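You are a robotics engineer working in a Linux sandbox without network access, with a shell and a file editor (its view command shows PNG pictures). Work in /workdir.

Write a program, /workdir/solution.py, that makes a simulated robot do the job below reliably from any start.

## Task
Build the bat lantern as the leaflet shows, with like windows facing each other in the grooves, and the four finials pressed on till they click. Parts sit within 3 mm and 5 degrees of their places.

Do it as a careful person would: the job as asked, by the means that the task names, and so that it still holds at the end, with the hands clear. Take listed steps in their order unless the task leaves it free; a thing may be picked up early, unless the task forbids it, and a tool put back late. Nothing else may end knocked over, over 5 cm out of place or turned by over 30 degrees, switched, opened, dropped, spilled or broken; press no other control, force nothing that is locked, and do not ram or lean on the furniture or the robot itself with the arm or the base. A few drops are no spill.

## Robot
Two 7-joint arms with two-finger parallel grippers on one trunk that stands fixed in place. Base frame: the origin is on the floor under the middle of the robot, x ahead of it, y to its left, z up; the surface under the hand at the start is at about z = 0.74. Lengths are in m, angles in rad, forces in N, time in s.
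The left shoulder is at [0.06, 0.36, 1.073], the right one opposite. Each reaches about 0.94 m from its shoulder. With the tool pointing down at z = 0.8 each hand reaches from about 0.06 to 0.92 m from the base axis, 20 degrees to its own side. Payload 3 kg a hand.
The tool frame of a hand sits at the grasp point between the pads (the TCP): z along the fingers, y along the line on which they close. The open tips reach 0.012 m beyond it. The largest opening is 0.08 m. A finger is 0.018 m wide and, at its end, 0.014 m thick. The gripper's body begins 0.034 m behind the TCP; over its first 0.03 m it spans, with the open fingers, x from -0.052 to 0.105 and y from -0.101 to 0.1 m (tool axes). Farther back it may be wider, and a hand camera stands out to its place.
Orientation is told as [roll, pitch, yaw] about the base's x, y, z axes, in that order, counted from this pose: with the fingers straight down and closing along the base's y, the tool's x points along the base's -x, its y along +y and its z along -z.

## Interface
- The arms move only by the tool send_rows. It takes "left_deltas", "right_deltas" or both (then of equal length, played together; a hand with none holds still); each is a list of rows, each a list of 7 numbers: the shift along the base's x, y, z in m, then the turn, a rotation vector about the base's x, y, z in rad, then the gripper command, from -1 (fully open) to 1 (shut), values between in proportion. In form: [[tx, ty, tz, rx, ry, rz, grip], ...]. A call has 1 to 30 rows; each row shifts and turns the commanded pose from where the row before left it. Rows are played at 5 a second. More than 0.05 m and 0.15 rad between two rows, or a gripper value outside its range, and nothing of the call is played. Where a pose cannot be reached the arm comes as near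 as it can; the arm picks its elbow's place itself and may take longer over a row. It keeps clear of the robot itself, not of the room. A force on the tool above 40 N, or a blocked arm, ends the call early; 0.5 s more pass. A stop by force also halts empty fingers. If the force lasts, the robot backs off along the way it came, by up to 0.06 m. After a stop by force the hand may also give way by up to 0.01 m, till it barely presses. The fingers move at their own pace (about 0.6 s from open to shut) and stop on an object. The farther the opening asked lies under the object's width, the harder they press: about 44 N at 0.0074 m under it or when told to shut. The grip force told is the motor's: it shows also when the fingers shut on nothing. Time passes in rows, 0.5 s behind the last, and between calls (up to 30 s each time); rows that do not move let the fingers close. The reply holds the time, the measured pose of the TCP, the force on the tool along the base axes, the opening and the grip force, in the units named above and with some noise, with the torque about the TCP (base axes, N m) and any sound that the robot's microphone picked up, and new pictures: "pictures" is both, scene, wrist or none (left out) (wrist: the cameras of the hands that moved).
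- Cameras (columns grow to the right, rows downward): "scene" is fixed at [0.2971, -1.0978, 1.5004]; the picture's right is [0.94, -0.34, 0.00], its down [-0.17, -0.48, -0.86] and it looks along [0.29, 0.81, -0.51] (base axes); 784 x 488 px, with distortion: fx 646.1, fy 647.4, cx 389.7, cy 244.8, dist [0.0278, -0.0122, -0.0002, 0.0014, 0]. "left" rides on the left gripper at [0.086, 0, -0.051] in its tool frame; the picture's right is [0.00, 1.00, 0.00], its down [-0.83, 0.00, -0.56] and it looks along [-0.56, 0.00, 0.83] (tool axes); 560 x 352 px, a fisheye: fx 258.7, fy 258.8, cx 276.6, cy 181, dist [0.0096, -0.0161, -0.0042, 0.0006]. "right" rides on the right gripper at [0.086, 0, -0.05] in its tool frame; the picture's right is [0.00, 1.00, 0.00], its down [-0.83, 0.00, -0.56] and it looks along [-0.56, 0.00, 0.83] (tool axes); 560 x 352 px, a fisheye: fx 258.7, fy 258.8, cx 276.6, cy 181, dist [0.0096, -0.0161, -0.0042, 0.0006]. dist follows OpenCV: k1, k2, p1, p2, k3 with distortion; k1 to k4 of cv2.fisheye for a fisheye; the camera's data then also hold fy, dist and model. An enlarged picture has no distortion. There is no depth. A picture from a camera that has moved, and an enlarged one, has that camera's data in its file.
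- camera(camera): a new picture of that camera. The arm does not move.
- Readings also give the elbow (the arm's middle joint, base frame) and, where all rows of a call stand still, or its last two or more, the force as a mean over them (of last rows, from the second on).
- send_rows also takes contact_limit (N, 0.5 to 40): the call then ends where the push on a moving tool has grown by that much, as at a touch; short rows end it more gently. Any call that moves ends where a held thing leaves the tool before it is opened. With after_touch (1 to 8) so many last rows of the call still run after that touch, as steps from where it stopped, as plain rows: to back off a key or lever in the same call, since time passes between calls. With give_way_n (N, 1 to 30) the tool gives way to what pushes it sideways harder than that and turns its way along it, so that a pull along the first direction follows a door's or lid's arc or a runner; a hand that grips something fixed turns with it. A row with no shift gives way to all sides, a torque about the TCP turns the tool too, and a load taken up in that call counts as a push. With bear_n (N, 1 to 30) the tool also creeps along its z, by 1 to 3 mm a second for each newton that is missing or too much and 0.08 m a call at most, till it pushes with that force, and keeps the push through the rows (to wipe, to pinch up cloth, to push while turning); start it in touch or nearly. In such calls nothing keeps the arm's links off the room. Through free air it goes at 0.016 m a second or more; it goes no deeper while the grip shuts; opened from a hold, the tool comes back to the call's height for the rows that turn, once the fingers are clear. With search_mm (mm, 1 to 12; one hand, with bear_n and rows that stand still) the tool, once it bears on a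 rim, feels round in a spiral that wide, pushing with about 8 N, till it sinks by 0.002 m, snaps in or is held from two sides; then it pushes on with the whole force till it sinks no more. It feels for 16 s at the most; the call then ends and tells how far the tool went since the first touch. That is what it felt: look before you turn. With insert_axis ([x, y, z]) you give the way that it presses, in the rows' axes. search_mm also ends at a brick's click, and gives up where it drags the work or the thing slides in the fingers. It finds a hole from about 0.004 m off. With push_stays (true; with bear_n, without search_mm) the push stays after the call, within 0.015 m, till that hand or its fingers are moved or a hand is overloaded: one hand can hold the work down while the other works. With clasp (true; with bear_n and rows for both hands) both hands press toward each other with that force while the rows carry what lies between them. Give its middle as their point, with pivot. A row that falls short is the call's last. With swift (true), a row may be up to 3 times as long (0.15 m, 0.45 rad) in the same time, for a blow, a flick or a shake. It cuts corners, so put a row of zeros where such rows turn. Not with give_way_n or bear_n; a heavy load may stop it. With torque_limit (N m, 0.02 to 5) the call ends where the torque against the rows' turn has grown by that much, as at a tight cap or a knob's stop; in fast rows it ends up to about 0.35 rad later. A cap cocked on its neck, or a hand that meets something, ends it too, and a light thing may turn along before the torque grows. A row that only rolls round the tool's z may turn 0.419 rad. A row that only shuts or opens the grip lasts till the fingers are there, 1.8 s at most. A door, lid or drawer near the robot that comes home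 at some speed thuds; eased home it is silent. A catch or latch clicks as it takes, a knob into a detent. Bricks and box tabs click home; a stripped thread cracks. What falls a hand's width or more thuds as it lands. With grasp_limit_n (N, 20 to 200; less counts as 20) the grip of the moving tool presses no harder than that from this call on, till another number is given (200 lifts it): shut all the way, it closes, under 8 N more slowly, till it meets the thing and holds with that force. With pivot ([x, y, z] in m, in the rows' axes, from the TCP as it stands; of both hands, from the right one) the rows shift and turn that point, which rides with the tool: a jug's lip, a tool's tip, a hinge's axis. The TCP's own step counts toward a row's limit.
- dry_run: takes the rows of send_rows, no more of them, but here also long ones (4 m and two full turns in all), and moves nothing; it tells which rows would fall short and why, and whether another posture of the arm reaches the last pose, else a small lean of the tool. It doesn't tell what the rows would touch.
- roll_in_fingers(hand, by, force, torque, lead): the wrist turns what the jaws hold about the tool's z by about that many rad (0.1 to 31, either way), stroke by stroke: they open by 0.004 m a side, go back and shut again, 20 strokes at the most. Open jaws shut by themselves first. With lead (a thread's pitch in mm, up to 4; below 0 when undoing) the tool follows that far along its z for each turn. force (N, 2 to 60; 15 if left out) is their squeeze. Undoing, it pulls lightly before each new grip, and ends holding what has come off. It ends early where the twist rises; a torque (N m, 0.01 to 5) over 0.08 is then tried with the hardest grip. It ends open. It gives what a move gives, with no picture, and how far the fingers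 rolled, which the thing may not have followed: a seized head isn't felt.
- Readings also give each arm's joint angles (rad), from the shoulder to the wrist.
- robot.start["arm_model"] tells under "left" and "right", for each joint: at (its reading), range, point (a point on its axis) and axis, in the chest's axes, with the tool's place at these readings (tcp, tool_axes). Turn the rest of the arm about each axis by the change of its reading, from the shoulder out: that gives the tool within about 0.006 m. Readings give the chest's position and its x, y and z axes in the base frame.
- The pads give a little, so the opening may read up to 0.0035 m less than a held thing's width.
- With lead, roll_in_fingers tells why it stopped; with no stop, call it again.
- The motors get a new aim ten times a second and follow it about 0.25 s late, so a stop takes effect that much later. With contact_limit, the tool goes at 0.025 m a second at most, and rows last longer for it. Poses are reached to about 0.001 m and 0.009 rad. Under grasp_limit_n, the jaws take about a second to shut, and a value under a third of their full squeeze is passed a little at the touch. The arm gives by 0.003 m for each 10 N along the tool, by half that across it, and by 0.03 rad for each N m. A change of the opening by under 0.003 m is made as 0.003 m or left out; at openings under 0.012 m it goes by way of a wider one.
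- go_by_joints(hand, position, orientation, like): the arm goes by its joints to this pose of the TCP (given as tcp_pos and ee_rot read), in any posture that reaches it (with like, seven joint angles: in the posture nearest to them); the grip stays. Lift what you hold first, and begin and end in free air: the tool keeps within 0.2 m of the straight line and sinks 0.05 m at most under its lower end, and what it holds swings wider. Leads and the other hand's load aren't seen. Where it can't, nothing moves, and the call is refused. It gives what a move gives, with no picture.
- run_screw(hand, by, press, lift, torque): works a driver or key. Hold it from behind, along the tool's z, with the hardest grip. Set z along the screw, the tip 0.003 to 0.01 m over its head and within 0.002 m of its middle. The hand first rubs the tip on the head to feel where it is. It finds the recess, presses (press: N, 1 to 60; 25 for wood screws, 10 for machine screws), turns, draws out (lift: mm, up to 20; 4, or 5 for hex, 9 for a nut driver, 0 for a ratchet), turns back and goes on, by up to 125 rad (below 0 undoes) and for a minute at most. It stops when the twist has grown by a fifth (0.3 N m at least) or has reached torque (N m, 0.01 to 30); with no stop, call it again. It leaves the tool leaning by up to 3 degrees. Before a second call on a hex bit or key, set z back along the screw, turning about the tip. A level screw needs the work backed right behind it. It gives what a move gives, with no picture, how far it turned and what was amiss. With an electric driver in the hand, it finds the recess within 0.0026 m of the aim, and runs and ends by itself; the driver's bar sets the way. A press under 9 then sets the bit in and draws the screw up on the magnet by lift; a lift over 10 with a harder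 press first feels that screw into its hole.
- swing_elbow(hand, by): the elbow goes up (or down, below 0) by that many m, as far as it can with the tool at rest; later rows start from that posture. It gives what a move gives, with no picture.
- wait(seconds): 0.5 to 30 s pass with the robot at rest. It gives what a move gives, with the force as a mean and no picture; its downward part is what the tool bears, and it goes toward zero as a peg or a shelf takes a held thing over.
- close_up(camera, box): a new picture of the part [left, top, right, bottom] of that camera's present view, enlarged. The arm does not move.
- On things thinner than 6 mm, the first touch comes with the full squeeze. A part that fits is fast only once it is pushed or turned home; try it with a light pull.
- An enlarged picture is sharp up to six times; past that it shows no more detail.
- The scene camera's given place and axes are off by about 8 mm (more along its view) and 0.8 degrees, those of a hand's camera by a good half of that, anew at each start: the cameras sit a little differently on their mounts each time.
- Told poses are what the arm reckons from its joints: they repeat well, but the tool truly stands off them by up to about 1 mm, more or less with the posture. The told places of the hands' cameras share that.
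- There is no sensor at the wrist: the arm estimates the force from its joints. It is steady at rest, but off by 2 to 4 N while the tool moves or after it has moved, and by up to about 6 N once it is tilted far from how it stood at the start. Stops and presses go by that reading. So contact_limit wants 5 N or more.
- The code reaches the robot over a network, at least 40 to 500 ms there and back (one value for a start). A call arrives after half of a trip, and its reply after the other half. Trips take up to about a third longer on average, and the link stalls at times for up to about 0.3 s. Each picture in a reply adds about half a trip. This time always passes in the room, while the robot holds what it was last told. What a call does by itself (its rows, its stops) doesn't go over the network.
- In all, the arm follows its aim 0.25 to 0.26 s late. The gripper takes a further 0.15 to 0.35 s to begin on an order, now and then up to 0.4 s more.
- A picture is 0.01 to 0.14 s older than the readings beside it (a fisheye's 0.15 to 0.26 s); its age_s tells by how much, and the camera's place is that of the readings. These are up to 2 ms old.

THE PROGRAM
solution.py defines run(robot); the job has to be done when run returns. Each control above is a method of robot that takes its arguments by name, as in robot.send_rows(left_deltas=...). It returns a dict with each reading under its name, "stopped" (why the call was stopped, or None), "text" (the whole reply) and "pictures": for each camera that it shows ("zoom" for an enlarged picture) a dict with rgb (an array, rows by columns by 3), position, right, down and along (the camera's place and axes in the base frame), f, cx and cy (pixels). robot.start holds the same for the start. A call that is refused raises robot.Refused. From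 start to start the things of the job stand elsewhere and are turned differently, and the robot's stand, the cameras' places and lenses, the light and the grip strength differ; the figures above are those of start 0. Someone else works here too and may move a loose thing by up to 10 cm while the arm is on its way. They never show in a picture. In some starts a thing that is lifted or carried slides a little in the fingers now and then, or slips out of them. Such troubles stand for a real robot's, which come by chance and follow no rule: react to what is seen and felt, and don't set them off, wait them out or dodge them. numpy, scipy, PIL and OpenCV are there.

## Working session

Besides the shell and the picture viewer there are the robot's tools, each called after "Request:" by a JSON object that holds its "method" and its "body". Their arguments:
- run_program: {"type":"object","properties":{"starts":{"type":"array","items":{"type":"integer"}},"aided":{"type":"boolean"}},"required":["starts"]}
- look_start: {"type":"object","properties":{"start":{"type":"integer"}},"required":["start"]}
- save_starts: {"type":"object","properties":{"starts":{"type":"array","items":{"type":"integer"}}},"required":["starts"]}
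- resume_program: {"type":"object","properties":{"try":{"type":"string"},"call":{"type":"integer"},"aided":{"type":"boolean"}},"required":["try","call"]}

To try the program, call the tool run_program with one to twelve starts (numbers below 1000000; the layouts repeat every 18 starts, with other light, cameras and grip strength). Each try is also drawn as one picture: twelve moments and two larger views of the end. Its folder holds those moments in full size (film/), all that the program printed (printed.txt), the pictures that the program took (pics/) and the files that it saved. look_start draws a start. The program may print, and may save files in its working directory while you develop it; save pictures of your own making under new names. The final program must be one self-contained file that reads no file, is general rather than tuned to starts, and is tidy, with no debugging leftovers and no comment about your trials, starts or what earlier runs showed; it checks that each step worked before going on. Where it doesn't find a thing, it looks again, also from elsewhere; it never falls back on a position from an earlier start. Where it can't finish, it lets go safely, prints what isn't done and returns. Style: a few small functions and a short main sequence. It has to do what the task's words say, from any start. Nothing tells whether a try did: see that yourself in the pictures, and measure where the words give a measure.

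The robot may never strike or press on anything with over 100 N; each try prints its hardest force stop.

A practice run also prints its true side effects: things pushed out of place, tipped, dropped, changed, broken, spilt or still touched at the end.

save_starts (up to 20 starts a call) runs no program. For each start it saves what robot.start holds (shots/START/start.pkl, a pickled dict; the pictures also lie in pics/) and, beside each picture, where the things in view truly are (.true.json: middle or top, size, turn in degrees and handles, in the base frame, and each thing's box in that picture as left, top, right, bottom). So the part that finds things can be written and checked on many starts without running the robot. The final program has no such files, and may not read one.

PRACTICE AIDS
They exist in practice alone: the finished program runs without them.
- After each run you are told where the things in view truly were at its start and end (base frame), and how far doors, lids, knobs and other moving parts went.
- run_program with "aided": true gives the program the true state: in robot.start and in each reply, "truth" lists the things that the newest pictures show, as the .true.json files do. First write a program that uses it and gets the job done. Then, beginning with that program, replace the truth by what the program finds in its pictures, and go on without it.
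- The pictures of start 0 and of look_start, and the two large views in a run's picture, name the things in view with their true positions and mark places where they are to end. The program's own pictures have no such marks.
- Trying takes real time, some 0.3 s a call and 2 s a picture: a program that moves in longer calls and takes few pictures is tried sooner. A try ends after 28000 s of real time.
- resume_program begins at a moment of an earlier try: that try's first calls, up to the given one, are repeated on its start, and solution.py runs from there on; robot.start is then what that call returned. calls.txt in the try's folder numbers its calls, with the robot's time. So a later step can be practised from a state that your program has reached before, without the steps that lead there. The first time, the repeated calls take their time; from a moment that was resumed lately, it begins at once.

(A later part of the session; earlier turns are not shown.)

```bash
cd /workdir; cat src/a_geo.py src/b_shapes.py
```

```text
"""Builds the bat lantern: candle, posts, windows, top frame, finials, roof.

Every part is found by fitting its shape to the edges in the hand cameras' pictures. Grasps are
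planned against what was found, and each part is aimed by sight, felt home and then looked at.
Poses are 4 x 4 matrices in the base frame; shapes are written in mm.
"""
from collections import namedtuple
from contextlib import suppress
from copy import copy
from itertools import islice, product, takewhile

import cv2
import numpy as np
from numpy.linalg import inv, norm
from scipy.optimize import least_squares
from scipy.spatial import ConvexHull, KDTree
from scipy.spatial.transform import Rotation

MM, DEG = 0.001, np.pi / 180
X, Y, Z = np.eye(3)
RANDOM = np.random.default_rng(1)


# ---------------------------------------------------------------- geometry

def pose(shift=(0, 0, 0), turn=(0, 0, 0)):
    """The rigid motion that turns by a rotation vector and then shifts."""
    motion = np.eye(4)
    motion[:3, :3] = cv2.Rodrigues(np.array(turn, float))[0]
    motion[:3, 3] = shift
    return motion


def spin(axis, degrees):
    return pose(turn=axis * degrees * DEG)


def at(x, y, z, yaw=0):
    return pose(np.array([x, y, z]) * MM, Z * yaw * DEG)


def raised(place, height):
    return pose(Z * height) @ place


def tilt(place):
    """Degrees between a pose's z axis and the vertical, up or down."""
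    return np.arccos(np.minimum(abs(place[..., 2, 2]), 1)) / DEG


def yaw_of(place):
    return np.arctan2(place[1, 0], place[0, 0]) / DEG


def moved(motion, points):
    return np.asarray(points) @ motion[:3, :3].T + motion[:3, 3]


def step_between(start, goal):
    """Shift and rotation vector, along the base axes, that lead from one pose to another."""
    turn = Rotation.from_matrix(goal[:3, :3] @ start[:3, :3].T).as_rotvec()
    return np.r_[goal[:3, 3] - start[:3, 3], turn]


def unit(vectors):
    return vectors / np.maximum(norm(vectors, axis=-1, keepdims=True), 1e-12)


def rectangle(half_x, half_y, z, x=0, y=0):
    return np.array([(x + i * half_x, y + j * half_y, z) for i, j in zip((1, -1, -1, 1, 1), (1, 1, -1, -1, 1))])


def circle(radius, z, x=0, y=0):
    angles = np.arange(0, 361, 15) * DEG
    return np.c_[x + radius * np.cos(angles), y + radius * np.sin(angles), np.full(25, z)]


def block(half_x, half_y, low, high, x=0, y=0):
    return np.r_[rectangle(half_x, half_y, low, x, y), rectangle(half_x, half_y, high, x, y)]


def lathed(*profile):
    return np.concatenate([circle(radius, z) for z, radius in profile])


def hull_edges(hull):
    """Each edge of a convex body as its two ends and the normals of its two faces."""
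    for face, (triangle, neighbours) in enumerate(zip(hull.simplices, hull.neighbors)):
        for corner, other in zip(triangle, neighbours):
            normals = hull.equations[[face, other], :3]
            if other > face and normals[0] @ normals[1] < 0.9999:
                yield (*hull.points[triangle[triangle != corner]], *normals)


class Shape:
    """A rigid thing made of convex bodies, with lines (points, normal) marked on their faces."""

    def __init__(self, bodies, marks=(), spacing=1.2):
        hulls = [ConvexHull(body * MM) for body in bodies]
        self.bodies = [np.unique(hull.equations.round(6), axis=0) for hull in hulls]
        edges = [edge for hull in hulls for edge in hull_edges(hull)]
        edges += [(a * MM, b * MM, normal, normal)
                  for outline, normal in marks for a, b in zip(outline, outline[1:])]
        edges = np.array(edges)
        self.corners = np.unique(edges[:, :2].reshape(-1, 3).round(6), axis=0)
        counts = np.ceil(norm(edges[:, 1] - edges[:, 0], axis=1) / (spacing * MM)).astype(int)
        shares = np.concatenate([(np.arange(count) + 0.5) / count for count in counts])
        edges = np.repeat(edges, counts, axis=0)
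        self.points = edges[:, 0] + shares[:, None] * (edges[:, 1] - edges[:, 0])
        self.tangents, self.normals = unit(edges[:, 1] - edges[:, 0]), edges[:, 2:]
        bend = (edges[:, 2] * edges[:, 3]).sum(1)
        self.drawn = (bend < 0.7) | (bend > 0.9999)
        cells = np.round(self.points / (4 * MM))
        self.cloud = np.r_[self.corners, self.points[np.unique(cells, axis=0, return_index=True)[1]]]
        self.middle = (self.corners.min(0) + self.corners.max(0)) / 2
        self.half = self.corners.max(0) - self.middle
        self.radius = norm(self.corners - self.middle, axis=1).max()

    def distance(self, points):
        """How far points lie outside the shape, never overrated; below zero inside."""
        return np.min([(points @ body[:, :3].T + body[:, 3]).max(1) for body in self.bodies], axis=0)

    def hides(self, points, eye, margin=-0.2 * MM):
        """Which of the points the shape, grown by the margin, hides from an eye."""
        hidden = np.zeros(len(points), bool)
        for body in self.bodies:
            height = points @ body[:, :3].T + body[:, 3] - margin
            climb = (eye - points) @ body[:, :3].T
            crossing = -height / np.where(abs(climb) < 1e-12, 1e-12, climb)
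            enters = np.where(climb < 0, crossing, 0).max(1).clip(0)
            leaves = np.where(climb >= 0, crossing, 1).min(1).clip(None, 1)
            hidden |= enters < leaves
        return hidden


def joined(things):
    """One shape, to be seen in pictures, that is made of several (shape, pose)."""
    whole = copy(things[0][0])
    whole.bodies = [body @ inv(place) for shape, place in things for body in shape.bodies]
    whole.points = np.concatenate([moved(place, shape.points) for shape, place in things])
    whole.tangents = np.concatenate([shape.tangents @ place[:3, :3].T for shape, place in things])
    whole.normals = np.concatenate([shape.normals @ place[:3, :3].T for shape, place in things])
    whole.drawn = np.concatenate([shape.drawn for shape, _ in things])
    whole.radius = norm(whole.points - whole.middle, axis=1).max()
    return whole


def gap(solids, things, least=0.03):
    """The least distance between two lists of (shape, pose), up to a limit."""
    for (solid, here), (thing, there) in product(solids, things):
        relative = inv(there) @ here
        if norm(moved(relative, solid.middle) - thing.middle) < solid.radius + thing.radius + least:
            for shape, points in ((thing, moved(relative, solid.cloud)), (solid, moved(inv(relative), thing.cloud))):
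                near = (abs(points - shape.middle) < shape.half + least).all(1)
                least = shape.distance(points[near]).min(initial=least) if near.any() else least
    return least


def lowest(solids):
    return min(moved(place, shape.corners)[:, 2].min() for shape, place in solids)


def resting(shape, attitude, spot):
    """The pose of a shape that is turned like the attitude, with its middle over a spot and its lowest point level with it."""
    place = pose(spot - moved(attitude, shape.middle)) @ attitude
    return raised(place, spot[2] - lowest([(shape, place)]))


def apart(shape, here, there):
    """How far a shape in one pose is from filling its place in another."""
    return KDTree(moved(here, shape.corners)).query(moved(there, shape.corners))[0].max()


# ---------------------------------------------------------------- the kit

CORNERS = [(40, -40), (40, 40), (-40, -40), (-40, 40)]
SOCKETS = [(-10, 165), (65, 165), (-10, 235), (65, 235)]
STANDS = [(40, -150), (110, -150), (40, -260), (110, -260)]
DOWN, LYING = spin(Y, 180), spin(Y, 90)


def window_shape(half_figure):
    figure = half_figure + [(-x, z) for x, z in half_figure[::-1] if x]
    pane = [(x * 18.1 + 8 * np.cos(a), 45 + z * 28.4 + 8 * np.sin(a))
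            for quarter, (x, z) in enumerate(((1, 1), (-1, 1), (-1, -1), (1, -1)))
            for a in (quarter * 90 + np.arange(0, 91, 30)) * DEG]
    return Shape([block(34.5, 1.5, 0, 90)], [(np.array([(x, depth * side, z) for x, z in line + line[:1]]), Y * side)
                                             for line, depth in ((pane, 0.45), (figure, 0.75)) for side in (1, -1)])


def post_shape():
    groove = np.array([(9, y, z) for y, z in ((-2.1, 100.5), (-2.1, 9.5), (2.1, 9.5), (2.1, 100.5))])
    marks = [(moved(turn, outline), moved(turn, normal)) for turn in (spin(Z, a) for a in range(0, 360, 90))
             for outline, normal in ((groove, X), (rectangle(2, 2.1, 100.5, 7)[:4], Z))]
    return Shape([block(5, 5, 0, 9.5), block(9, 9, 9.5, 100.5), lathed((100.5, 3), (114.5, 3), (116, 1.5))], marks)


def frame_shape():
    """The top frame is seen as one slab with marks, and it is in the way as four bars."""
    frame = Shape([block(52, 52, -3, 3)], [(outline, Z * side) for side in (1, -1) for outline in
                                           [rectangle(29, 29, 3 * side)] + [circle(3.4, 3 * side, *xy) for xy in CORNERS]])
    frame.bodies = Shape([moved(spin(Z, a), block(11.5, 52, -3, 3, 40.5)) for a in range(0, 360, 90)]).bodies
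    return frame


BASE = Shape([block(56, 56, 0, 16)], [(circle(15.6, 16), Z)] + [(rectangle(5.3, 5.3, 16, *xy), Z) for xy in CORNERS])
CANDLE = Shape([lathed((0, 15), (38.5, 15), (40, 13.5)), lathed((39, 2), (43.5, 3.9), (46, 4.3), (52, 3.1), (59, 0.2))])
POST = post_shape()
BAT = window_shape([(0, 38.1), (2.6, 42.8), (6.3, 39.9), (9.1, 44.4), (13.6, 41.7), (16.7, 47.1), (22.8, 46.3),
                    (19.4, 53), (12.1, 55.5), (7.9, 51.2), (3.6, 50.3), (2.8, 55.7), (1.6, 53)])
STAR = window_shape([(0, 65.1), (4.7, 52.6), (17.9, 51.9), (7.8, 43.7), (11.1, 30.6), (0, 37.9)])
FRAME = frame_shape()
FINIAL = Shape([lathed((0, 7.5), (12, 7.5), (15.5, 6.1), (22, 0.5))], [(circle(3.3, 0), -Z)], spacing=0.6)
ROOF = Shape([block(28.1, 28.1, 0, 6), np.r_[block(33, 33, 6, 7.2), rectangle(6.7, 6.7, 35.4)],
              lathed((35.4, 6.5), (49, 6.5), (51, 4.8))])
BOARD = Shape([block(11.2, 11.2, 0, 9, *xy) for xy in SOCKETS] + [block(8, 40.8, 0, 12, *xy) for xy in STANDS]
              + [block(59, 4, 0, 9, -60, y) for y in (-128, -172)], [(rectangle(260, 360, 0, 120), Z)], spacing=3)
BACKDROP = Shape([np.r_[rectangle(100, 212, 0, 278), rectangle(5, 212, 262, 333)], block(10, 600, 0, 600, 395)], spacing=8)

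Grip = namedtuple("Grip", "site width cost")
Kind = namedtuple("Kind", "name shape tint turns depth rests grips")


def grips(site, width, most_lean, cost=0):
    """Ways to hold a part by a site, with the fingers closing along the site's y."""
    return [Grip(site @ spin(Y, lean) @ DOWN, width * MM, cost) for lean in range(-most_lean, most_lean + 1, 15)]


POST_GRIPS = grips(at(0, 0, 89), 18, 90) + grips(at(0, 0, 60), 18, 120, cost=4) + grips(at(0, 0, 25), 18, 120, cost=6)
WINDOW_GRIPS = grips(at(0, 0, 79), 3, 15) + [grip for z, cost in ((80, 2), (62, 5), (40, 8), (15, 8))
                                             for grip in grips(at(0, 0, z, 90), 69, 135, cost)]
FINIAL_GRIPS = grips(at(0, 0, 10.5), 15, 105) + [grip for askew in range(0, 360, 15) if askew % 180 for grip in
                                                 grips(at(0, 0, 9) @ spin(X, askew) @ LYING, 23, 30, cost=3)]
UPRIGHT_OR_LYING = [np.eye(4), LYING]
WINDOW_RESTS = [np.eye(4), spin(X, 90)]
KINDS = {kind.name: kind for kind in (
    Kind("base", BASE, (0.44, 0.38, 0.9), 4, 0, [np.eye(4)], []),
    Kind("candle", CANDLE, (0.17, 0.14, 0.9), 12, 6 * MM, UPRIGHT_OR_LYING, grips(at(0, 0, 30), 30, 90)),
    Kind("post", POST, (0.84, 0.88, -1.9), 4, 9.5 * MM, UPRIGHT_OR_LYING, POST_GRIPS),
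    Kind("bat window", BAT, (1.37, 2.1, -0.8), 2, 91 * MM, WINDOW_RESTS, WINDOW_GRIPS),
    Kind("star window", STAR, (1.03, -1.7, -2), 2, 91 * MM, WINDOW_RESTS, WINDOW_GRIPS),
    Kind("top frame", FRAME, (0.44, 0.38, 0.9), 4, 15.5 * MM, [np.eye(4)],
         grips(at(0, 40.5, 0), 23, 30) + grips(at(0, 40.5, 0, 180), 23, 30)),
    Kind("finial", FINIAL, (0.49, 1.15, 0), 12, 9.5 * MM, UPRIGHT_OR_LYING, FINIAL_GRIPS),
    Kind("roof", ROOF, (-0.98, 0.73, -1), 4, 6 * MM, [np.eye(4)], grips(at(0, 0, 46.5), 13, 30)))}


class Part:
    """One piece: its seat on the base, the points of other parts that bear it, and where it is now."""

    def __init__(self, name, seat, supports=(), holder=None):
        self.kind, self.shape = KINDS[name], KINDS[name].shape
        self.seat, self.supports, self.holder = seat, supports, holder
        self.place, self.last_seen, self.seated, self.snapped = None, None, False, False
        self.tries, self.grasps = 0, []

    def lose(self):
        self.place, self.last_seen = None, self.place

    def corners(self):
        return moved(self.place, self.shape.corners)

    def middle(self):
        return moved(self.last_seen if self.place is None else self.place, self.shape.middle)


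def lantern_parts():
    """All parts in the leaflet's order."""
    base = Part("base", np.eye(4))
    on_base = [(base, (*xy, 16)) for xy in CORNERS]
    posts = [Part("post", at(*xy, 6.5), on_base, at(*socket, 0)) for xy, socket in zip(CORNERS, SOCKETS)]
    windows = []
    for name, (x, y), stand in zip(["bat window"] * 2 + ["star window"] * 2, [(40, 0), (-40, 0), (0, 40), (0, -40)], STANDS):
        grooves = [(post, ((4 * u + x) / 5, (4 * v + y) / 5, 107)) for post, (u, v) in zip(posts, CORNERS) if u == x or v == y]
        windows.append(Part(name, at(x, y, 16, 90 if x else 0), grooves, at(*stand, 0, 90)))
    frame = Part("top frame", at(0, 0, 110), [(post, (*xy, 122)) for post, xy in zip(posts, CORNERS)], at(-60, -150, 12))
    on_frame = [(frame, (*xy, 113)) for xy in CORNERS]
    return [base, Part("candle", at(0, 0, 10), on_base), *posts, *windows, frame,
            *[Part("finial", at(*xy, 113), on_frame) for xy in CORNERS], Part("roof", at(0, 0, 107), on_frame)]
```

```bash
cd /workdir; cat src/c_see.py src/d_arm.py
```

```text
# ---------------------------------------------------------------- seeing

class View:
    """A picture with the place of its camera, and what is known to block the sight in it."""

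    def __init__(self, picture, mount=np.eye(4), screens=()):
        self.lens, self.screens = picture, list(screens)
        axes = np.column_stack([picture[axis] for axis in ("right", "down", "along")])
        self.told = pose(picture["position"], Rotation.from_matrix(axes).as_rotvec())
        self.camera = self.told @ mount
        self.light = cv2.GaussianBlur((np.asarray(picture["rgb"], np.float32) / 255) ** 2.2, (0, 0), 0.8) + 0.001
        self.size = np.array(self.light.shape[1::-1])
        self.cache = {}

    def pixels(self, points, camera=None):
        return lens_pixels(self.lens, moved(inv(self.camera if camera is None else camera), points))

    def sees(self, points, things):
        """Which points lie in the picture and behind none of the things, given as (shape, pose)."""
        pixels, eye = self.pixels(points), self.camera[:3, 3]
        seen = ((pixels > 4) & (pixels < self.size - 5)).all(1)
        rays = unit(points - eye)
        seen &= rays @ self.camera[:3, 2] > 0.5
        for shape, place in self.screens + list(things):
            middle = moved(place, shape.middle) - eye
            near = seen & (norm(np.cross(rays, middle), axis=1) < shape.radius)
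            if near.any():
                seen[near] = ~shape.hides(moved(inv(place), points[near]), moved(inv(place), eye))
        return seen

    def edge_maps(self, blur):
        """For eight directions across an edge, how surely there is such an edge at each pixel."""
        if blur not in self.cache:
            smooth = cv2.GaussianBlur(16 * self.light ** 0.25, (0, 0), blur / 2)
            slope_x, slope_y = (cv2.Sobel(smooth, -1, *order, scale=(1 + blur) / 12) for order in ((1, 0), (0, 1)))
            xx, xy, yy = (np.einsum("ijk,ijk->ij", *pair) for pair in
                          ((slope_x, slope_x), (slope_x, slope_y), (slope_y, slope_y)))
            maps = []
            for angle in np.arange(8) * np.pi / 8:
                across = xx * np.cos(angle) ** 2 + xy * np.sin(2 * angle) + yy * np.sin(angle) ** 2
                sureness = (across / (xx + yy + 0.05)) ** 4
                maps.append(cv2.GaussianBlur(sureness.astype(np.float32), (0, 0), blur / 2))
            self.cache[blur] = np.array(maps)
        return self.cache[blur]


def lens_pixels(lens, points):
    """Where points, given in a camera's own axes, fall in its picture."""
    flat = points[..., :2] / np.maximum(points[..., 2:], 1e-4)
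    if lens.get("model") == "fisheye":
        angle = np.arctan(norm(flat, axis=-1, keepdims=True))
        flat = unit(flat) * angle * np.polyval([*lens["dist"][::-1], 1], angle ** 2)
    elif "dist" in lens:
        flat = flat * np.polyval([lens["dist"][1], lens["dist"][0], 1], (flat ** 2).sum(-1, keepdims=True))
    return flat * (lens["f"], lens.get("fy", lens["f"])) + (lens["cx"], lens["cy"])


def sample(image, pixels):
    return cv2.remap(image, np.asarray(pixels, np.float32), None, cv2.INTER_LINEAR, borderMode=cv2.BORDER_REPLICATE)


def outline(view, shape, place, others, frame):
    """The shape's visible edge points: pixels, directions across, and pixel motion per step of the frame."""
    facing = np.einsum("ijk,ik->ij", shape.normals, unit(moved(inv(place), view.camera[:3, 3]) - shape.points))
    chosen = np.flatnonzero((facing.min(1) * facing.max(1) < 0) | shape.drawn & (facing.max(1) > 0.12))
    hiders = [(shape, place), *others] if len(shape.bodies) > 1 else others
    chosen = chosen[view.sees(moved(place, shape.points[chosen]), hiders)]
    points = moved(place, shape.points[chosen])
    pixels = view.pixels(points)
    slopes = np.stack([view.pixels(points + 1e-5 * axis) - pixels for axis in (X, Y, Z)], axis=2) / 1e-5
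    along = np.einsum("ijk,ik->ij", slopes, shape.tangents[chosen] @ place[:3, :3].T)
    turning = np.cross((points - frame[:3, 3])[:, None], slopes)
    motion = np.concatenate([slopes @ frame[:3, :3], turning @ frame[:3, :3]], axis=2)
    return pixels, unit(along[:, ::-1] * (1, -1)), motion, chosen


def edge_offsets(view, pixels, across, reach):
    """How far across each edge point the picture's edge lies, and how distinct it is (0 to 1)."""
    steps = np.arange(-reach - 1, reach + 1.01, 0.5)
    line = pixels[:, None] + steps[:, None] * across[:, None]
    along = across[:, None, ::-1] * (1, -1)
    profile = sum(sample(view.light, line + side * along) for side in (-1, 0, 1)) / 3
    slope = norm((profile[:, 2:] - profile[:, :-2]) / profile.mean(1, keepdims=True) ** 0.7, axis=2)
    before, peak, after = slope[:, :-2], slope[:, 1:-1], slope[:, 2:]
    merit = peak * ((peak >= before) & (peak > after)) * np.exp(-(steps[2:-2] / reach) ** 2)
    best = (np.arange(len(pixels)), merit.argmax(1))
    fine = 0.25 * (after - before)[best] / np.maximum((2 * peak - before - after)[best], 1e-6)
    return steps[2:-2][best[1]] + fine.clip(-0.5, 0.5), merit[best] ** 2 / (merit[best] ** 2 + 0.025 ** 2)


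def nudged(place, frame, step):
    return frame @ pose(step[:3], step[3:]) @ inv(frame) @ place


def rough_fit(shape, guess, views, spread, others, frame):
    """A random search, narrowed round by round, for the step that lays most edges on the pictures' edges."""
    step, cloud = np.zeros(6), RANDOM.normal(size=(1500, 6)) * spread
    for blur in (5, 5, 3, 3, 1.5):
        matches = [np.zeros((1, len(cloud)))]
        for view in views:
            pixels, across, motion, _ = outline(view, shape, nudged(guess, frame, step), others, frame)
            few = RANDOM.permutation(len(pixels))[:300]
            spots = (pixels[few, :, None] + motion[few] @ cloud.T).round().astype(int)
            direction = np.round(np.arctan2(across[few, 1], across[few, 0]) / np.pi * 8).astype(int) % 8
            matches.append(view.edge_maps(blur)[direction[:, None], spots[:, 1].clip(0, view.size[1] - 1),
                                                spots[:, 0].clip(0, view.size[0] - 1)])
        scores = np.concatenate(matches).mean(0) - 0.008 * (((step + cloud) / spread) ** 2).sum(1)
        leaders = cloud[np.argsort(-scores)[:30]]
        step, leaders = step + leaders[0], leaders - leaders[0]
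        cloud = np.r_[leaders, np.repeat(leaders, 20, 0) + RANDOM.normal(size=(600, 6)) * spread * blur / 20]
    return step


def fit(shape, guess, views, spread, others=(), frame=None):
    """The pose near the guess that matches the pictures best, and the share of its edges that show in them.

    The spread tells how far off the guess may be, in mm and degrees along the axes of the frame.
    """
    frame = pose(guess[:3, 3]) if frame is None else frame
    spread = np.array(spread) * np.repeat([MM, DEG], 3)
    step, shares = rough_fit(shape, guess, views, spread, others, frame), [0]
    for reach in (5, 4, 3, 3, 2, 2, 2):
        normal, pull, shares = np.diag(spread ** -2), -step / spread ** 2, []
        for view in views:
            pixels, across, motion, _ = outline(view, shape, nudged(guess, frame, step), others, frame)
            if len(pixels) > 10:
                offsets, sureness = edge_offsets(view, pixels, across, reach)
                slopes = np.einsum("ij,ijk->ik", across, motion)
                weights = sureness * (1 - (offsets / reach) ** 2).clip(0) ** 2 * min(4, 150 / len(pixels))
                normal, pull = normal + slopes.T * weights @ slopes, pull + slopes.T * weights @ offsets
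                shares += list(sureness * (abs(offsets) < 1.2))
        step = step + np.linalg.solve(normal, pull)
    return nudged(guess, frame, step), np.mean(shares or [0])


def fit_near_or_far(shape, guess, views, near, far, others, frame=None):
    """Fits with a small spread, and with a large one where that matches clearly better."""
    fits = [fit(shape, guess, views, near, others, frame)]
    fits += [fit(shape, guess, views, far, others, frame) for _ in range(2) if fits[0][1] < 0.85]
    best = max(fits, key=lambda found: found[1])
    return best if best[1] > fits[0][1] + 0.06 else fits[0]


def tints(view, points):
    """The colours at points, as logarithms of red over green, green over blue, and green."""
    red, green, blue = np.moveaxis(np.log(sample(view.light, view.pixels(points))), -1, 0)
    return np.stack([red - green, green - blue, green], -1)


def table_field(view, things, height):
    """A grid of points over the table, and which of them the camera sees well."""
    field = np.stack(np.meshgrid(np.arange(0.3, 1.05, 0.002), np.arange(-0.6, 0.65, 0.002), [height]), -1)[:, :, 0]
    rays = unit(field - view.camera[:3, 3])
    seen = view.sees(field.reshape(-1, 3), things).reshape(field.shape[:2])
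    return field, seen & (rays[..., 2] < -0.55) & (rays @ view.camera[:3, 2] > 0.65)


def mat_tint(view, height):
    """The mat's colour in this camera: it is the least red of the large areas."""
    field, seen = table_field(view, [], height)
    colours = tints(view, field)[seen]
    low, high = np.percentile(colours[:, 0], [4, 16])
    return np.median(colours[(colours[:, 0] > low) & (colours[:, 0] < high)], axis=0)


def coloured(view, kind, points, mat):
    """Which points show a kind's colour rather than that of the mat, the wood or another kind."""
    palette = [kind.tint, (0, 0, 0), (0, 0, -1), (0.49, 0.51, 0.3), (0.49, 0.51, -0.7)] + [k.tint for k in KINDS.values()]
    colours = tints(view, points) - mat
    return np.argmin([norm((colours - tint) * (1, 1, 0.3), axis=-1) for tint in palette], axis=0) == 0


def colour_spots(view, kind, things, height, mat):
    """Points of a level plane where the picture shows a kind's colour and none of the known things."""
    field, seen = table_field(view, things, height)
    mask = (seen & coloured(view, kind, field, mat)).astype(np.uint8)
    for operation in (cv2.MORPH_OPEN, cv2.MORPH_CLOSE):
        mask = cv2.morphologyEx(mask, operation, np.ones((3, 3)))
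    count, labels = cv2.connectedComponents(mask)
    spots = [field[labels == label] for label in range(1, count)]
    face = np.prod(np.sort(2 * kind.shape.half)[1:]) / 0.002 ** 2
    return [spot.mean(0) for spot in sorted(spots, key=len, reverse=True) if 0.1 * face < len(spot) < 6 * face]


def rests_at(view, kind, spot, floor, tumbled=False):
    """Poses in which a part could stand or lie at a spot of a picture; for one that has tumbled, lean there."""
    eye, shape = view.camera[:3, 3], kind.shape
    leaning = [spin(X, lean) @ spin(Z, roll) for lean in range(20, 180, 25) for roll in range(0, 360 // kind.turns, 45)]
    for rest in leaning if tumbled else kind.rests:
        for yaw in range(0, 360 if tilt(rest) > 1 else 360 // kind.turns, 30):
            guess = spin(Z, yaw) @ rest @ pose(-shape.middle)
            height = floor - lowest([(shape, guess)])
            yield pose(eye + (spot - eye) * (height - eye[2]) / (spot[2] - eye[2])) @ guess


def best_guess(shape, guesses, views, things):
    """The fit that matches the pictures best, from any of several rough guesses, and how well it matches."""
    def about(place):
        return pose(moved(place, shape.middle))

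    fits = [fit(shape, guess, views[:1], (6, 6, 1.5, 5, 5, 10), things, about(guess)) for guess in guesses]
    fits = [fit_near_or_far(shape, place, views, (2, 2, 1.5, 4, 4, 3), (7, 7, 10, 10, 10, 5), things, about(place))
            for place, _ in sorted(fits, key=lambda found: -found[1])[:3]]
    return max(fits, key=lambda found: found[1])


def grounded(shape, place, view, floor):
    """A pose that all but rests on the floor, slid along the line of sight till it does."""
    rise, ray = floor - lowest([(shape, place)]), place[:3, 3] - view.camera[:3, 3]
    return pose(ray * rise / ray[2]) @ place if -5 * MM < -rise < 3 * MM else place


# ---------------------------------------------------------------- the arms

FINGER = Shape([block(9, 7, -6, 12, 0, 7), np.r_[rectangle(9, 7, -6, 0, 9), rectangle(11, 10, -34, 0, 17)]], spacing=3)
PALM = Shape([np.r_[rectangle(24, 100, -34), block(32, 100, -100, -50)], block(13, 18, -77, -43, -39),
              np.array([(x, y, z) for x, z in ((85, -45), (106, -64), (84, -80), (30, -90), (30, -70)) for y in (-22, 22)]),
              lathed((-260, 48), (-100, 48))], spacing=4)
PAD_EDGES = (([(7.2, 42, 11.2), (7.2, 50.7, 11.2), (8.6, 49.9, -5.2)], X),
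             ([(7.6, 48.6, -5.5), (-8.6, 48.6, -5.5), (-8.6, 42, -5.5)], -Z))
OPEN_PADS = Shape([], [(np.array(line) * (1, side, 1), normal) for line, normal in PAD_EDGES for side in (1, -1)], 0.3)
WIDEST = 0.08


class Trouble(Exception):
    """A step did not go as it should."""


def hand(tool, opening):
    return [(FINGER, tool @ spin(Z, side) @ pose(Y * opening / 2)) for side in (0, 180)] + [(PALM, tool)]


class Arm:
    """One arm with its gripper and camera. While it holds a part, part.place is tool @ hold."""

    def __init__(self, robot, side):
        self.robot, self.side, self.sign = robot, side, 1 if side == "left" else -1
        self.grip, self.part, self.hold, self.width = -1.0, None, None, 0
        self.mount, self.mat, self.snapped = np.eye(4), None, False
        self.read(robot.start)
        model = robot.start["arm_model"][side]
        self.axes, self.pivots = unit(np.array(model["axis"])), np.add(model["point"], robot.start["chest position"])
        self.first_joints, self.first_tool = self.joints, self.tool
        self.limits = np.array(model["range"]) + (0.12, -0.12)
        self.limits[[3, 5], 0] = 0.65, 0.25
        self.lens = robot.start["pictures"][side]
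        self.eye = inv(self.tool) @ View(self.lens).told

    def read(self, reply):
        turn = Rotation.from_euler("xyz", reply[f"{self.side}_ee_rot"]).as_rotvec()
        self.tool = pose(reply[f"{self.side}_tcp_pos"], turn) @ DOWN
        self.joints, self.opening = np.array(reply[f"{self.side}_joint angles"]), reply[f"{self.side}_opening"]

    def forward(self, joints):
        """The tool's pose at these joint angles, and each joint's axis and pivot."""
        motion, axes, pivots = np.eye(4), [], []
        for axis, pivot, angle in zip(self.axes, self.pivots, joints - self.first_joints):
            axes.append(motion[:3, :3] @ axis)
            pivots.append(moved(motion, pivot))
            turn = pose(turn=axis * angle)
            turn[:3, 3] = pivot - turn[:3, :3] @ pivot
            motion = motion @ turn
        return motion @ self.first_tool, np.array(axes), np.array(pivots)

    def posture(self, goal):
        """Joint angles, well inside their ranges and with the elbow up, that reach a pose; else None."""
        joints = np.array([0, 0.2, 0, 1.9, 0, 0.9, 0])
        joints[6] = step_between(self.forward(joints)[0], goal)[3:] @ self.axes[6]
        for _ in range(25):
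            tool, axes, pivots = self.forward(joints)
            error = step_between(tool, goal)
            if norm(error) < 1e-3:
                joints[6] = (joints[6] - self.limits[6, 0]) % (2 * np.pi) + self.limits[6, 0]
                return joints if ((joints > self.limits[:, 0]) & (joints < self.limits[:, 1])).all() else None
            slopes = np.c_[np.cross(axes, tool[:3, 3] - pivots), axes].T * (1, 1, 0, 1, 1, 1, 1)
            change = slopes.T @ np.linalg.solve(slopes @ slopes.T + 1e-4 * np.eye(6), error)
            joints += change / max(1, 2.5 * norm(change))
        return None

    def solids(self, tool):
        return hand(tool, self.opening) + ([(self.part.shape, tool @ self.hold)] if self.part else [])

    def play(self, waypoints, stride=0.04, rests=1, **options):
        """Moves straight through the poses. Gives the last reply."""
        rows = []
        for start, goal in zip([self.tool, *waypoints], waypoints):
            step = step_between(start, goal)
            count = int(max(norm(step[:3]) / stride, norm(step[3:]) / 0.14) + 0.99) or 1
            rows += [[*(step / count).tolist(), self.grip]] * count
        rows += [[0.0] * 6 + [self.grip]] * rests
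        for first in range(0, len(rows), 30):
            reply = self.robot.send_rows(**{f"{self.side}_deltas": rows[first:first + 30]}, **options)
            self.read(reply)
            self.snapped |= "snap" in reply["text"].partition("heard")[2]
            if self.part and self.opening < self.width / 2:
                part, self.part = self.part, None
                part.last_seen = self.tool @ self.hold
                raise Trouble(f"the {part.kind.name} slipped out of the fingers")
            if reply["stopped"]:
                break
        return reply

    def set_opening(self, opening):
        self.grip = float(1 - 2 * min(opening, WIDEST) / WIDEST)
        self.play([])

    def feel(self, goal):
        """Creeps down to a pose, and eases off if it touches something on the way."""
        if self.play([goal], 1.5 * MM, contact_limit=7)["stopped"]:
            self.play([raised(self.tool, 0.6 * MM)])

    def bear(self, force, **options):
        """Pushes straight down with a force."""
        self.play([], rests=8, bear_n=force, insert_axis=[0, 0, -1], **options)

    def settle(self, goal, tip, tolerance):
        """Comes down to a pose again and again, till a point of the tool is sideways where it should be."""
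        for _ in range(4):
            if self.play([raised(goal, 3 * MM), goal], 4 * MM, contact_limit=10)["stopped"]:
                return False
            if norm((moved(self.tool, tip) - moved(goal, tip))[:2]) < tolerance:
                break
        return True

    def travel(self, goal, things):
        """Goes up, across at the least height that clears the things, and down to the goal."""
        joints = self.posture(goal)
        if joints is None:
            raise Trouble(f"the {self.side} arm cannot reach that far")
        count = int(max(norm(goal[:3, 3] - self.tool[:3, 3]) / 0.04, abs(joints - self.joints).max() / 0.12)) + 1
        path = np.array([self.forward(between)[0] for between in np.linspace(self.joints, joints, count + 1)])
        path[0], path[-1] = self.tool, goal
        path[:, :3, 3] = np.linspace(self.tool[:3, 3], goal[:3, 3], count + 1)
        for height in np.arange(path[:, 2, 3].min(), 1.1, 0.02):
            path[:, 2, 3] = path[:, 2, 3].clip(height)
            if count == 1 or all(gap(self.solids(tool), things) > 0.015 for tool in path):
                break
        stopped = self.play([*path[int(path[0, 2, 3] == self.tool[2, 3]):], goal])["stopped"]
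        if stopped or norm(step_between(self.tool, goal) * np.repeat([10, 1], 3)) > 0.06:
            raise Trouble(f"the {self.side} arm did not arrive: {stopped}")

    def viewpoint(self, target, distance, heading, slant):
        """The tool pose from which the camera sees a target: slanted from above, and more so if that is out of reach."""
        tools = [spin(Z, heading * self.sign) @ spin(Y, 34 - slant - more) @ DOWN for more in (0, 12, 24)]
        tools = [pose(target - moved(tool @ self.eye, Z * distance)) @ tool for tool in tools]
        return next((tool for tool in tools if self.posture(tool) is not None), None)

    def look(self, points=None):
        """The camera's whole view, or a close-up of the points."""
        if points is None:
            picture = self.robot.camera(camera=self.side)["pictures"][self.side]
        else:
            size = np.array(self.lens["rgb"].shape[1::-1])
            pixels = lens_pixels(self.lens, moved(inv(self.tool @ self.eye @ self.mount), points)).clip(0, size)
            half = np.clip(np.ptp(pixels, axis=0).max() / 2 + 20, 47, size[1] / 2)
            middle = ((pixels.min(0) + pixels.max(0)) / 2).clip(half, size - half)
            box = np.r_[middle - half, middle + half].round().astype(int).tolist()
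            picture = self.robot.close_up(camera=self.side, box=box)["pictures"]["zoom"]
        view = View(picture, self.mount)
        self.tool = view.told @ inv(self.eye)
        view.screens = self.solids(self.tool)[:2]
        return view

    def calibrate(self, base, things):
        """Finds how the camera sits on the hand, from its own pads and the base. Gives the base's pose."""
        self.set_opening(WIDEST)
        views = [self.look(moved(self.tool, pad)) for pad in np.split(OPEN_PADS.corners[OPEN_PADS.corners[:, 1].argsort()], 2)]
        for view in views:
            view.screens = []
        found, share = fit(OPEN_PADS, self.tool, views, (4, 4, 4, 0.7, 0.7, 0.7))
        pads = [(view, moved(self.tool, OPEN_PADS.corners), view.pixels(moved(found, OPEN_PADS.corners)))
                for view in views if share > 0.5]
        sights, top = [], rectangle(56, 56, 16)[:4] * MM

        def misfit(x):
            mount, corners = pose(x[:3], x[3:6]), moved(base @ pose(x[6:9], Z * x[9]), top)
            errors = [x[:10] / (0.005, 0.005, 0.005, 0.01, 0.01, 0.01, 0.05, 0.05, 0.001, 0.1), x[10:] / 0.0004]
            errors += [(view.pixels(points, view.told @ mount) - pixels) / 3 for view, points, pixels in pads]
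            errors += [(view.pixels(corners + slack, view.told @ mount) - pixels) / 0.3
                       for (view, pixels), slack in zip(sights, x[10:].reshape(-1, 3))]
            return np.concatenate([error.ravel() for error in errors])

        x = least_squares(misfit, np.zeros(19), x_scale=MM).x
        for angle in ((0.33, 0, 40), (0.26, -80, 25), (0.22, 20, 25)):
            self.mount, guess = pose(x[:3], x[3:6]), base @ pose(x[6:9], Z * x[9])
            if (tool := self.viewpoint(moved(guess, top).mean(0), *angle)) is None:
                continue
            self.travel(tool, things)
            view = self.look(moved(guess, top))
            found, share = fit(BASE, guess, [view], (6, 6, 3, 0.7, 0.7, 2))
            if share > 0.5:
                sights.append((view, view.pixels(moved(found, top))))
                x = least_squares(misfit, x, x_scale=MM).x
        if len(sights) < 2:
            raise Trouble("the base is not where it was seen")
        self.mount = pose(x[:3], x[3:6])
        return base @ pose(x[6:9], Z * x[9])
```

```bash
cd /workdir; cat src/e_plan.py; sed -n 1,215p src/f_job.py
```

```text
# ---------------------------------------------------------------- planning

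Plan = namedtuple("Plan", "cost arm turn grip goal seats")
SLACK = 10 * MM


def by_edges(grip):
    """Whether a grip spans a whole window."""
    return grip.width > 0.06


def early_release(grip):
    """A window held by its edges is let go this far above its seat, before the fingers meet the pins."""
    return 0.12 - grip.site[2, 3] if by_edges(grip) else 0


def grasp(place, shape, grip):
    """The tool pose for a grip, raised till the fingertips clear what the part rests on; None if too high."""
    clearance, pad = (0, (8, 3, 12.6)) if by_edges(grip) else (1.2 * MM, (6.8, 3, 10.4))
    site = place @ grip.site
    tool = site @ pose(-3.5 * MM * Z)
    tips = lowest(hand(tool, grip.width + SLACK)[:2])
    tool = raised(tool, max(0, lowest([(shape, place)]) + clearance - tips))
    return tool if (abs(moved(inv(tool), site[:3, 3])) < np.array(pad) * MM).all() else None


def awkwardness(arm, tools):
    """A first guess at how hard tool poses are for an arm: leaning, twisted or far away."""
    heading = np.arctan2(-tools[..., 1, 0], -tools[..., 0, 0]) + arm.sign * 30 * DEG
    reach = norm(tools[..., :2, 3] - 0.2 * tools[..., :2, 2] - arm.pivots[0, :2], axis=-1)
    return (tilt(tools) / 25) ** 2 + 0.2 * (1 - np.cos(heading)) + (reach / 0.8) ** 6 + 30 * tools[..., 2, 1] ** 2


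def crowding(arm, tool, opening, things, floor, lift):
    """How tight it is to bring the hand straight down to a pose; infinite where it can't be done."""
    room = lowest([(PALM, tool)]) - floor - 2 * MM
    for height in (0, 0.015, 0.03, 0.06, 0.1):
        room = gap(hand(raised(tool, height), opening), things, min(room, 0.015)) if room > MM else 0
    postures = [arm.posture(raised(tool, height)) for height in (0, lift) if room > MM]
    if not postures or any(joints is None for joints in postures):
        return np.inf
    wrist = arm.forward(postures[0])[2][4:5]
    clear = all(shape.distance(moved(inv(place), wrist))[0] > 0.075 for shape, place in things)
    return 5 * MM / room + postures[0][4] ** 2 / 4 if clear and wrist[0, 2] > floor + 0.08 else np.inf


def grasp_options(arms, part, places, costs, seats):
    """Each way to take a part, with the tool's poses at the goals and a first guess at the costs."""
    steepest = np.where(seats, -0.93 if part.shape is FINIAL else -0.24, -0.6)
    for grip, yaw in product(part.kind.grips, range(0, 360, 360 // part.kind.turns)):
        place = part.place @ spin(Z, yaw)
        tool = grasp(place, part.shape, grip)
        if tool is not None and tool[2, 2] < -0.6 and abs(tool[2, 1]) < 0.45:
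            puts = places @ inv(place) @ tool
            allowed = (puts[:, 2, 2] < steepest) & (abs(puts[:, 2, 1]) < 0.3) & ~(seats & (early_release(grip) > 0.06))
            cost = grip.cost + 3 * sum(norm(tool - earlier) < 0.1 for earlier in part.grasps)
            for arm in arms if allowed.any() else []:
                guesses = np.where(allowed, costs + awkwardness(arm, puts), np.inf) + awkwardness(arm, tool) + cost
                yield guesses, arm, spin(Z, yaw), grip, tool, puts


def best_plan(arms, part, goals, things, floor):
    """The easiest way to take a part to one of the goals, given as (pose, cost, whether it is the seat)."""
    places, costs, seats = (np.array(column) for column in zip(*goals))
    options = sorted(grasp_options(arms, part, places, costs, seats), key=lambda option: option[0].min())
    best, itself = Plan(np.inf, *[None] * 5), [(part.shape, part.place)]
    for guesses, arm, turn, grip, tool, puts in options:
        if guesses.min() + 0.7 >= best.cost:
            break
        opening = min(grip.width + SLACK, WIDEST)
        taking = crowding(arm, tool, opening, things + itself, lowest(itself), 0.055)
        for index in np.argsort(guesses)[:16]:
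            if guesses[index] + taking + 0.35 >= best.cost:
                break
            early = early_release(grip) * seats[index]
            lift = (part.kind.depth * seats[index] + 0.025) - early
            putting = crowding(arm, raised(puts[index], early), opening, things, floor(places[index, :3, 3]), lift)
            if guesses[index] + taking + putting < best.cost:
                best = Plan(guesses[index] + taking + putting, arm, turn, grip, places[index], seats[index])
    return best if best.arm else None


def pokes(arms, points, leans):
    """Each (arm, tool pose) that sets the shut fingers down on one of the points, the easiest first."""
    tools = [pose(point) @ spin(Z, heading) @ spin(Y, lean) @ DOWN @ at(8 * np.sign(lean), 5, -12)
             for point, heading, lean in product(points, range(0, 360, 30), leans)]
    return sorted(product(arms, tools), key=lambda poke: awkwardness(*poke))


def top_points(part):
    """Points of a part's upper side, over its middle and nearer its ends."""
    for share in (0, -0.55, 0.55):
        inner = moved(part.place, part.shape.middle + share * part.shape.half * Z)
        line = inner + np.outer(np.arange(0.06, -0.001, -0.0005), Z)
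        yield from line[part.shape.distance(moved(inv(part.place), line)) < 0][:1]


def best_drag(arms, part, spot, things):
    """How the shut fingers can draw a part toward a free spot, as (arm, tool pose on the part, pull); else None."""
    def room(pull, height=2.5 * MM):
        return gap([(part.shape, raised(pose(pull) @ part.place, height))], things, 0.1)

    pulls, floor = [], lowest([(part.shape, part.place)])
    for heading in range(0, 360, 15):
        way = (moved(spin(Z, heading), length * X) for length in np.arange(0.01, 0.165, 0.01))
        pulls += list(takewhile(lambda pull: room(pull) > -MM, way))[3::4]
    pulls.sort(key=lambda pull: norm(part.middle() + pull - spot) / 2 - min(room(pull), 0.04) - room(pull, 0.04))
    ways = pokes(arms, list(top_points(part)), range(-45, 46, 15))
    ways = list(islice((way for way in ways if crowding(*way, 0, things, floor, 0.04) < 5), 60))
    for pull, (arm, tool) in product(pulls, ways):
        if all(crowding(arm, pose(pull * share) @ tool, 0, things, floor, 0.04) < 5 for share in (1, 0.5, 0.25, 0.75)):
            return arm, tool, pull
    return None


# ---------------------------------------------------------------- the table

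TABLE_MIDDLE = np.array([0.66, 0, 0.746])
LOOKOUTS = [((-0.03, 0.17), 0.38, 0, 22), ((0.05, 0.12), 0.33, -70, 25), ((0.1, 0.08), 0.3, 0, 10),
            ((-0.18, 0.15), 0.36, 0, 5), ((0, 0.38), 0.34, 0, 25), ((0.08, 0.25), 0.3, 50, 25)]
SURE = 0.55


class Bench:
    """What is known of the things on the table, and the looking that keeps it true."""

    def __init__(self, robot):
        self.robot, self.arms = robot, [Arm(robot, side) for side in ("left", "right")]
        self.parts = lantern_parts()
        self.base, self.board, self.working = self.parts[0], None, list(self.arms)

    def things(self, *left_out):
        fixed = [] if self.board is None else [(BOARD, self.board), (BACKDROP, self.board)]
        return fixed + [(part.shape, part.place) for part in self.parts if part.place is not None and part not in left_out]

    def lantern(self):
        return [part for part in self.parts if part.seated]

    def over_base(self, point):
        return self.base.seated and abs(moved(inv(self.base.place), point)[:2]).max() < BASE.half[0]

    def floor(self, point):
        """The height of the base, the mat or the table under a point."""
        if self.board is None:
            return TABLE_MIDDLE[2]
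        x, y, _ = moved(inv(self.board), point) / MM
        return self.board[2, 3] + (16 if self.over_base(point) else 0 if x > -140 and abs(y) < 360 else -6) * MM

    def seat_of(self, part):
        """Where a part belongs, going by where the parts that bear it really stand."""
        planned = np.array([point for _, point in part.supports]) * MM
        found = np.array([moved(bearer.place @ inv(bearer.seat), point) for (bearer, _), point in zip(part.supports, planned)])
        yaw = np.angle(np.vdot(*[(points - points.mean(0)) @ (1, 1j, 0) for points in (planned, found)]))
        return pose(found.mean(0), Z * yaw) @ pose(-planned.mean(0)) @ part.seat

    def in_seat(self, part):
        borne = part.place is not None and all(bearer.seated for bearer, _ in part.supports)
        return borne and apart(part.shape, part.place, self.seat_of(part)) < 3.5 * MM

    def use(self, arm):
        """Takes any other arm aside, to where its camera watches the work."""
        for other in self.working:
            if other is not arm:
                other.travel(other.viewpoint(TABLE_MIDDLE + 0.12 * Z, 0.56, -50, 66), self.things())
        self.working = [arm] if arm else []

    def lookouts(self, near=None):
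        """Takes the hands to one lookout after another, first to some that face a given point."""
        middle = TABLE_MIDDLE if self.board is None else self.board[:3, 3]
        arms = sorted(self.arms, key=lambda arm: arm not in self.working)
        tools = [(arm, arm.viewpoint(near * (1, 1, 0) + middle * Z, 0.3, heading, 22))
                 for arm in arms for heading in (0, -80) if near is not None]
        tools += [(arm, arm.viewpoint(middle + (x, y * arm.sign, 0), *angle)) for (x, y), *angle in LOOKOUTS for arm in arms]
        for arm, tool in tools:
            if tool is not None and gap(hand(tool, 0), self.things()) > 0.02:
                self.use(arm)
                arm.set_opening(0)
                arm.travel(tool, self.things())
                view = arm.look()
                arm.mat = mat_tint(view, middle[2]) if arm.mat is None else arm.mat
                yield arm, view

    def fit_lantern(self, view, guess, near, far, held=()):
        """The base's pose by a picture of all that is seated, or None if that does not show."""
        whole = joined([(part.shape, inv(self.base.place) @ part.place) for part in self.lantern()])
        place, share = fit_near_or_far(whole, guess, [view], near, far, self.things(*self.lantern()) + list(held))
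        return place if share > SURE else None

    def follow_lantern(self, view, spread, held=()):
        """Sets the lantern's place by a picture, if it shows there within some mm of where it was."""
        level = at(*self.base.place[:2, 3] / MM, self.board[2, 3] / MM, yaw_of(self.base.place))
        near, far = ((wide, wide, 0.3, 0.1, 0.1, wide / 2) for wide in (spread, 4 * spread))
        place = self.fit_lantern(view, level, near, far, held)
        motion = np.eye(4) if place is None else place @ inv(self.base.place)
        for part in self.lantern():
            part.place = motion @ part.place
        return place is not None

    def side_views(self, arm, points):
        """A close-up by the arm that watches, set right by where the lantern shows in it; none if it does not."""
        other = next(other for other in self.arms if other is not arm)
        view = other.look(np.concatenate([points] + [part.corners() for part in self.lantern()]))
        solids = arm.solids(arm.tool)
        view.screens += solids[:3]
        place = self.fit_lantern(view, self.base.place, (1.5, 1.5, 1.5, 0.05, 0.05, 0.2), (3, 3, 3, 0.05, 0.05, 0.3), solids[3:])
        if place is None:
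            return []
        view.camera = self.base.place @ inv(place) @ view.camera
        return [view]

    def lantern_views(self, arm, points):
        """Close-ups of the lantern and the points by both arms. Follows the lantern, if it has moved."""
        view = arm.look(np.concatenate([points] + [part.corners() for part in self.lantern()]))
        shows = self.follow_lantern(view, 2, arm.solids(arm.tool)[3:])
        sides = self.side_views(arm, points)
        if not shows and not sides:
            any(self.follow_lantern(wide, 13) for _, wide in self.lookouts())
            raise Trouble("the lantern has moved")
        return [view] + sides

    def refit(self, part, views, near, far, held=()):
        """Sets a part's pose by pictures, if it shows in them."""
        place, share = fit_near_or_far(part.shape, part.place, views, near, far, self.things(part) + list(held))
        if share > SURE:
            free = not part.seated and not self.over_base(place[:3, 3])
            part.place = grounded(part.shape, place, views[0], self.floor(place[:3, 3])) if free else place
        return share > SURE

    def recognise(self, arm, kind, guesses):
        """The pose of a part of this kind that a close look shows near one of the guesses, or None."""
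        shape, things = kind.shape, self.things()
        around = np.concatenate([moved(guess, shape.corners) for guess in guesses])
        views = [arm.look(around)] + (self.side_views(arm, around) if self.base.seated else [])
        place, share = best_guess(shape, guesses, views, things)
        inside = moved(place, 0.75 * shape.cloud + 0.25 * shape.middle)
        shown = coloured(views[0], kind, inside[None], arm.mat)[0] & views[0].sees(inside, things)
        taken = any(other.distance(moved(inv(there) @ place, [shape.middle]))[0] < 0 for other, there in things)
        sure = share > SURE + 0.1 and shown.mean() > 0.25 and not taken
        return grounded(shape, place, views[0], self.floor(moved(place, shape.middle))) if sure else None

    def sunk(self, part):
        """Where a part would stop if it sank straight down from where it was last seen."""
        place, floor = part.last_seen, self.floor(part.middle())
        while lowest([(part.shape, place)]) > floor + MM and gap([(part.shape, place)], self.things()) > -MM:
            place = raised(place, -MM)
        return place

    def guesses(self, arm, view, part):
        """Batches of poses that are worth a close look for a missing part."""
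        lost = part.last_seen is not None
        if lost and view.sees(moved(place := self.sunk(part), part.shape.corners), []).all():
            yield [place]
        low = [other for other in self.parts if other.shape in (BASE, FRAME) and part.shape is not FRAME]
        for spot in colour_spots(view, part.kind, self.things(*low), TABLE_MIDDLE[2] + 0.008, arm.mat)[:7]:
            for tumbled in (False, True)[:1 + lost]:
                yield list(rests_at(view, part.kind, spot, self.floor(spot), tumbled))

    def search(self, parts, near=None):
        """Finds parts by their colour and shape, from as many lookouts as it takes."""
        for arm, view in self.lookouts(near):
            for kind in KINDS.values():
                missing = [part for part in parts if part.kind is kind and part.place is None]
                for guesses in self.guesses(arm, view, missing[0]) if missing else []:
                    next(part for part in missing if part.place is None).place = self.recognise(arm, kind, guesses)
                    if missing[-1].place is not None:
                        break
            if all(part.place is not None for part in parts):
                return
        raise Trouble("not found: " + ", ".join(part.kind.name for part in parts if part.place is None))

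    def find_again(self, part):
        """Searches for a lost part, then measures from two sides how it lies."""
        self.search([part], None if part.last_seen is None else part.middle())
        views = [arm.look(part.corners()) for arm, _ in islice(self.lookouts(part.middle()), 2)]
        if not self.refit(part, views, (2, 2, 2, 3, 3, 3), (5, 5, 8, 8, 8, 5)):
            part.lose()

    def survey(self):
        """Finds the base, sets up the cameras on it, then finds the holders and the loose parts."""
        self.base.place = None
        self.use(None)
        self.search([self.base])
        base = at(*self.base.place[:2, 3] / MM, TABLE_MIDDLE[2] / MM, (yaw_of(self.base.place) + 45) % 90 - 45)
        for arm in self.arms:
            self.use(arm)
            base = arm.calibrate(base, self.things())
        views = [view for _, view in islice(self.lookouts(), 2)]
        self.base.place, self.base.seated = base, True
        fits = [fit(BOARD, base, views, (wide, wide, 0.3, 0.05, 0.05, wide / 5), self.things()) for wide in (5, 50, 50, 50)]
        self.board = max(fits, key=lambda found: found[1])[0]
        for part in self.parts:
            if part.holder is not None:
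                part.place = self.board @ part.holder
        for shapes in ((CANDLE, ROOF), (FINIAL,)):
            with suppress(Trouble):
                self.search([part for part in self.parts if part.shape in shapes])


# ---------------------------------------------------------------- choosing

def free_spots(bench, near, things):
    """Three roomy spots, away from the lantern, that both arms reach."""
    spots = moved(bench.board, np.array(list(product((-190, *range(-100, 131, 30)), range(-320, 321, 40), [0]))) * MM)
    spots[:, 2] = [bench.floor(spot) for spot in spots]
    room = np.min([shape.distance(moved(inv(place), spots + 0.01 * Z)) for shape, place in things], axis=0)
    merit = np.minimum(room, 0.07) + np.minimum(norm(spots - bench.base.place[:3, 3], axis=1), 0.18)
    merit -= np.max([norm(spots - arm.pivots[0], axis=1) for arm in bench.arms], axis=0) / 8
    merit -= norm(spots - near, axis=1) / 30
    for _ in range(3):
        spot = spots[merit.argmax()]
        merit -= norm(spots - spot, axis=1) < 0.1
        yield spot


def spare_places(bench, part, things):
    """Goals on free spots: standing, or lying with the top away from the robot."""
    headings = (0, 90, 180, 270) if part.shape in (BAT, STAR) else (0,)
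    attitudes = [(spin(Z, heading) @ rest @ spin(Z, roll), 20)
                 for rest, heading, roll in product(part.kind.rests[1:], headings, (0, 180))]
    leans = {CANDLE: (-15, 0, 15), FINIAL: (-15, 0, 15), ROOF: (-15, 0, 15), POST: (0,), FRAME: (0,)}.get(part.shape, ())
    attitudes += [(spin(Z, yaw) @ spin(Y, lean), abs(lean) / 15 + (12 if tilt(part.place) < 30 else 5))
                  for yaw in range(0, 360, 30) for lean in leans]
    return [(resting(part.shape, attitude, spot), cost, False)
            for spot in free_spots(bench, part.middle(), things) for attitude, cost in attitudes]


def plan_for(bench, part, seat, things):
    """The easiest way to take a part to its seat, if that is wanted, or to a free spot."""
```

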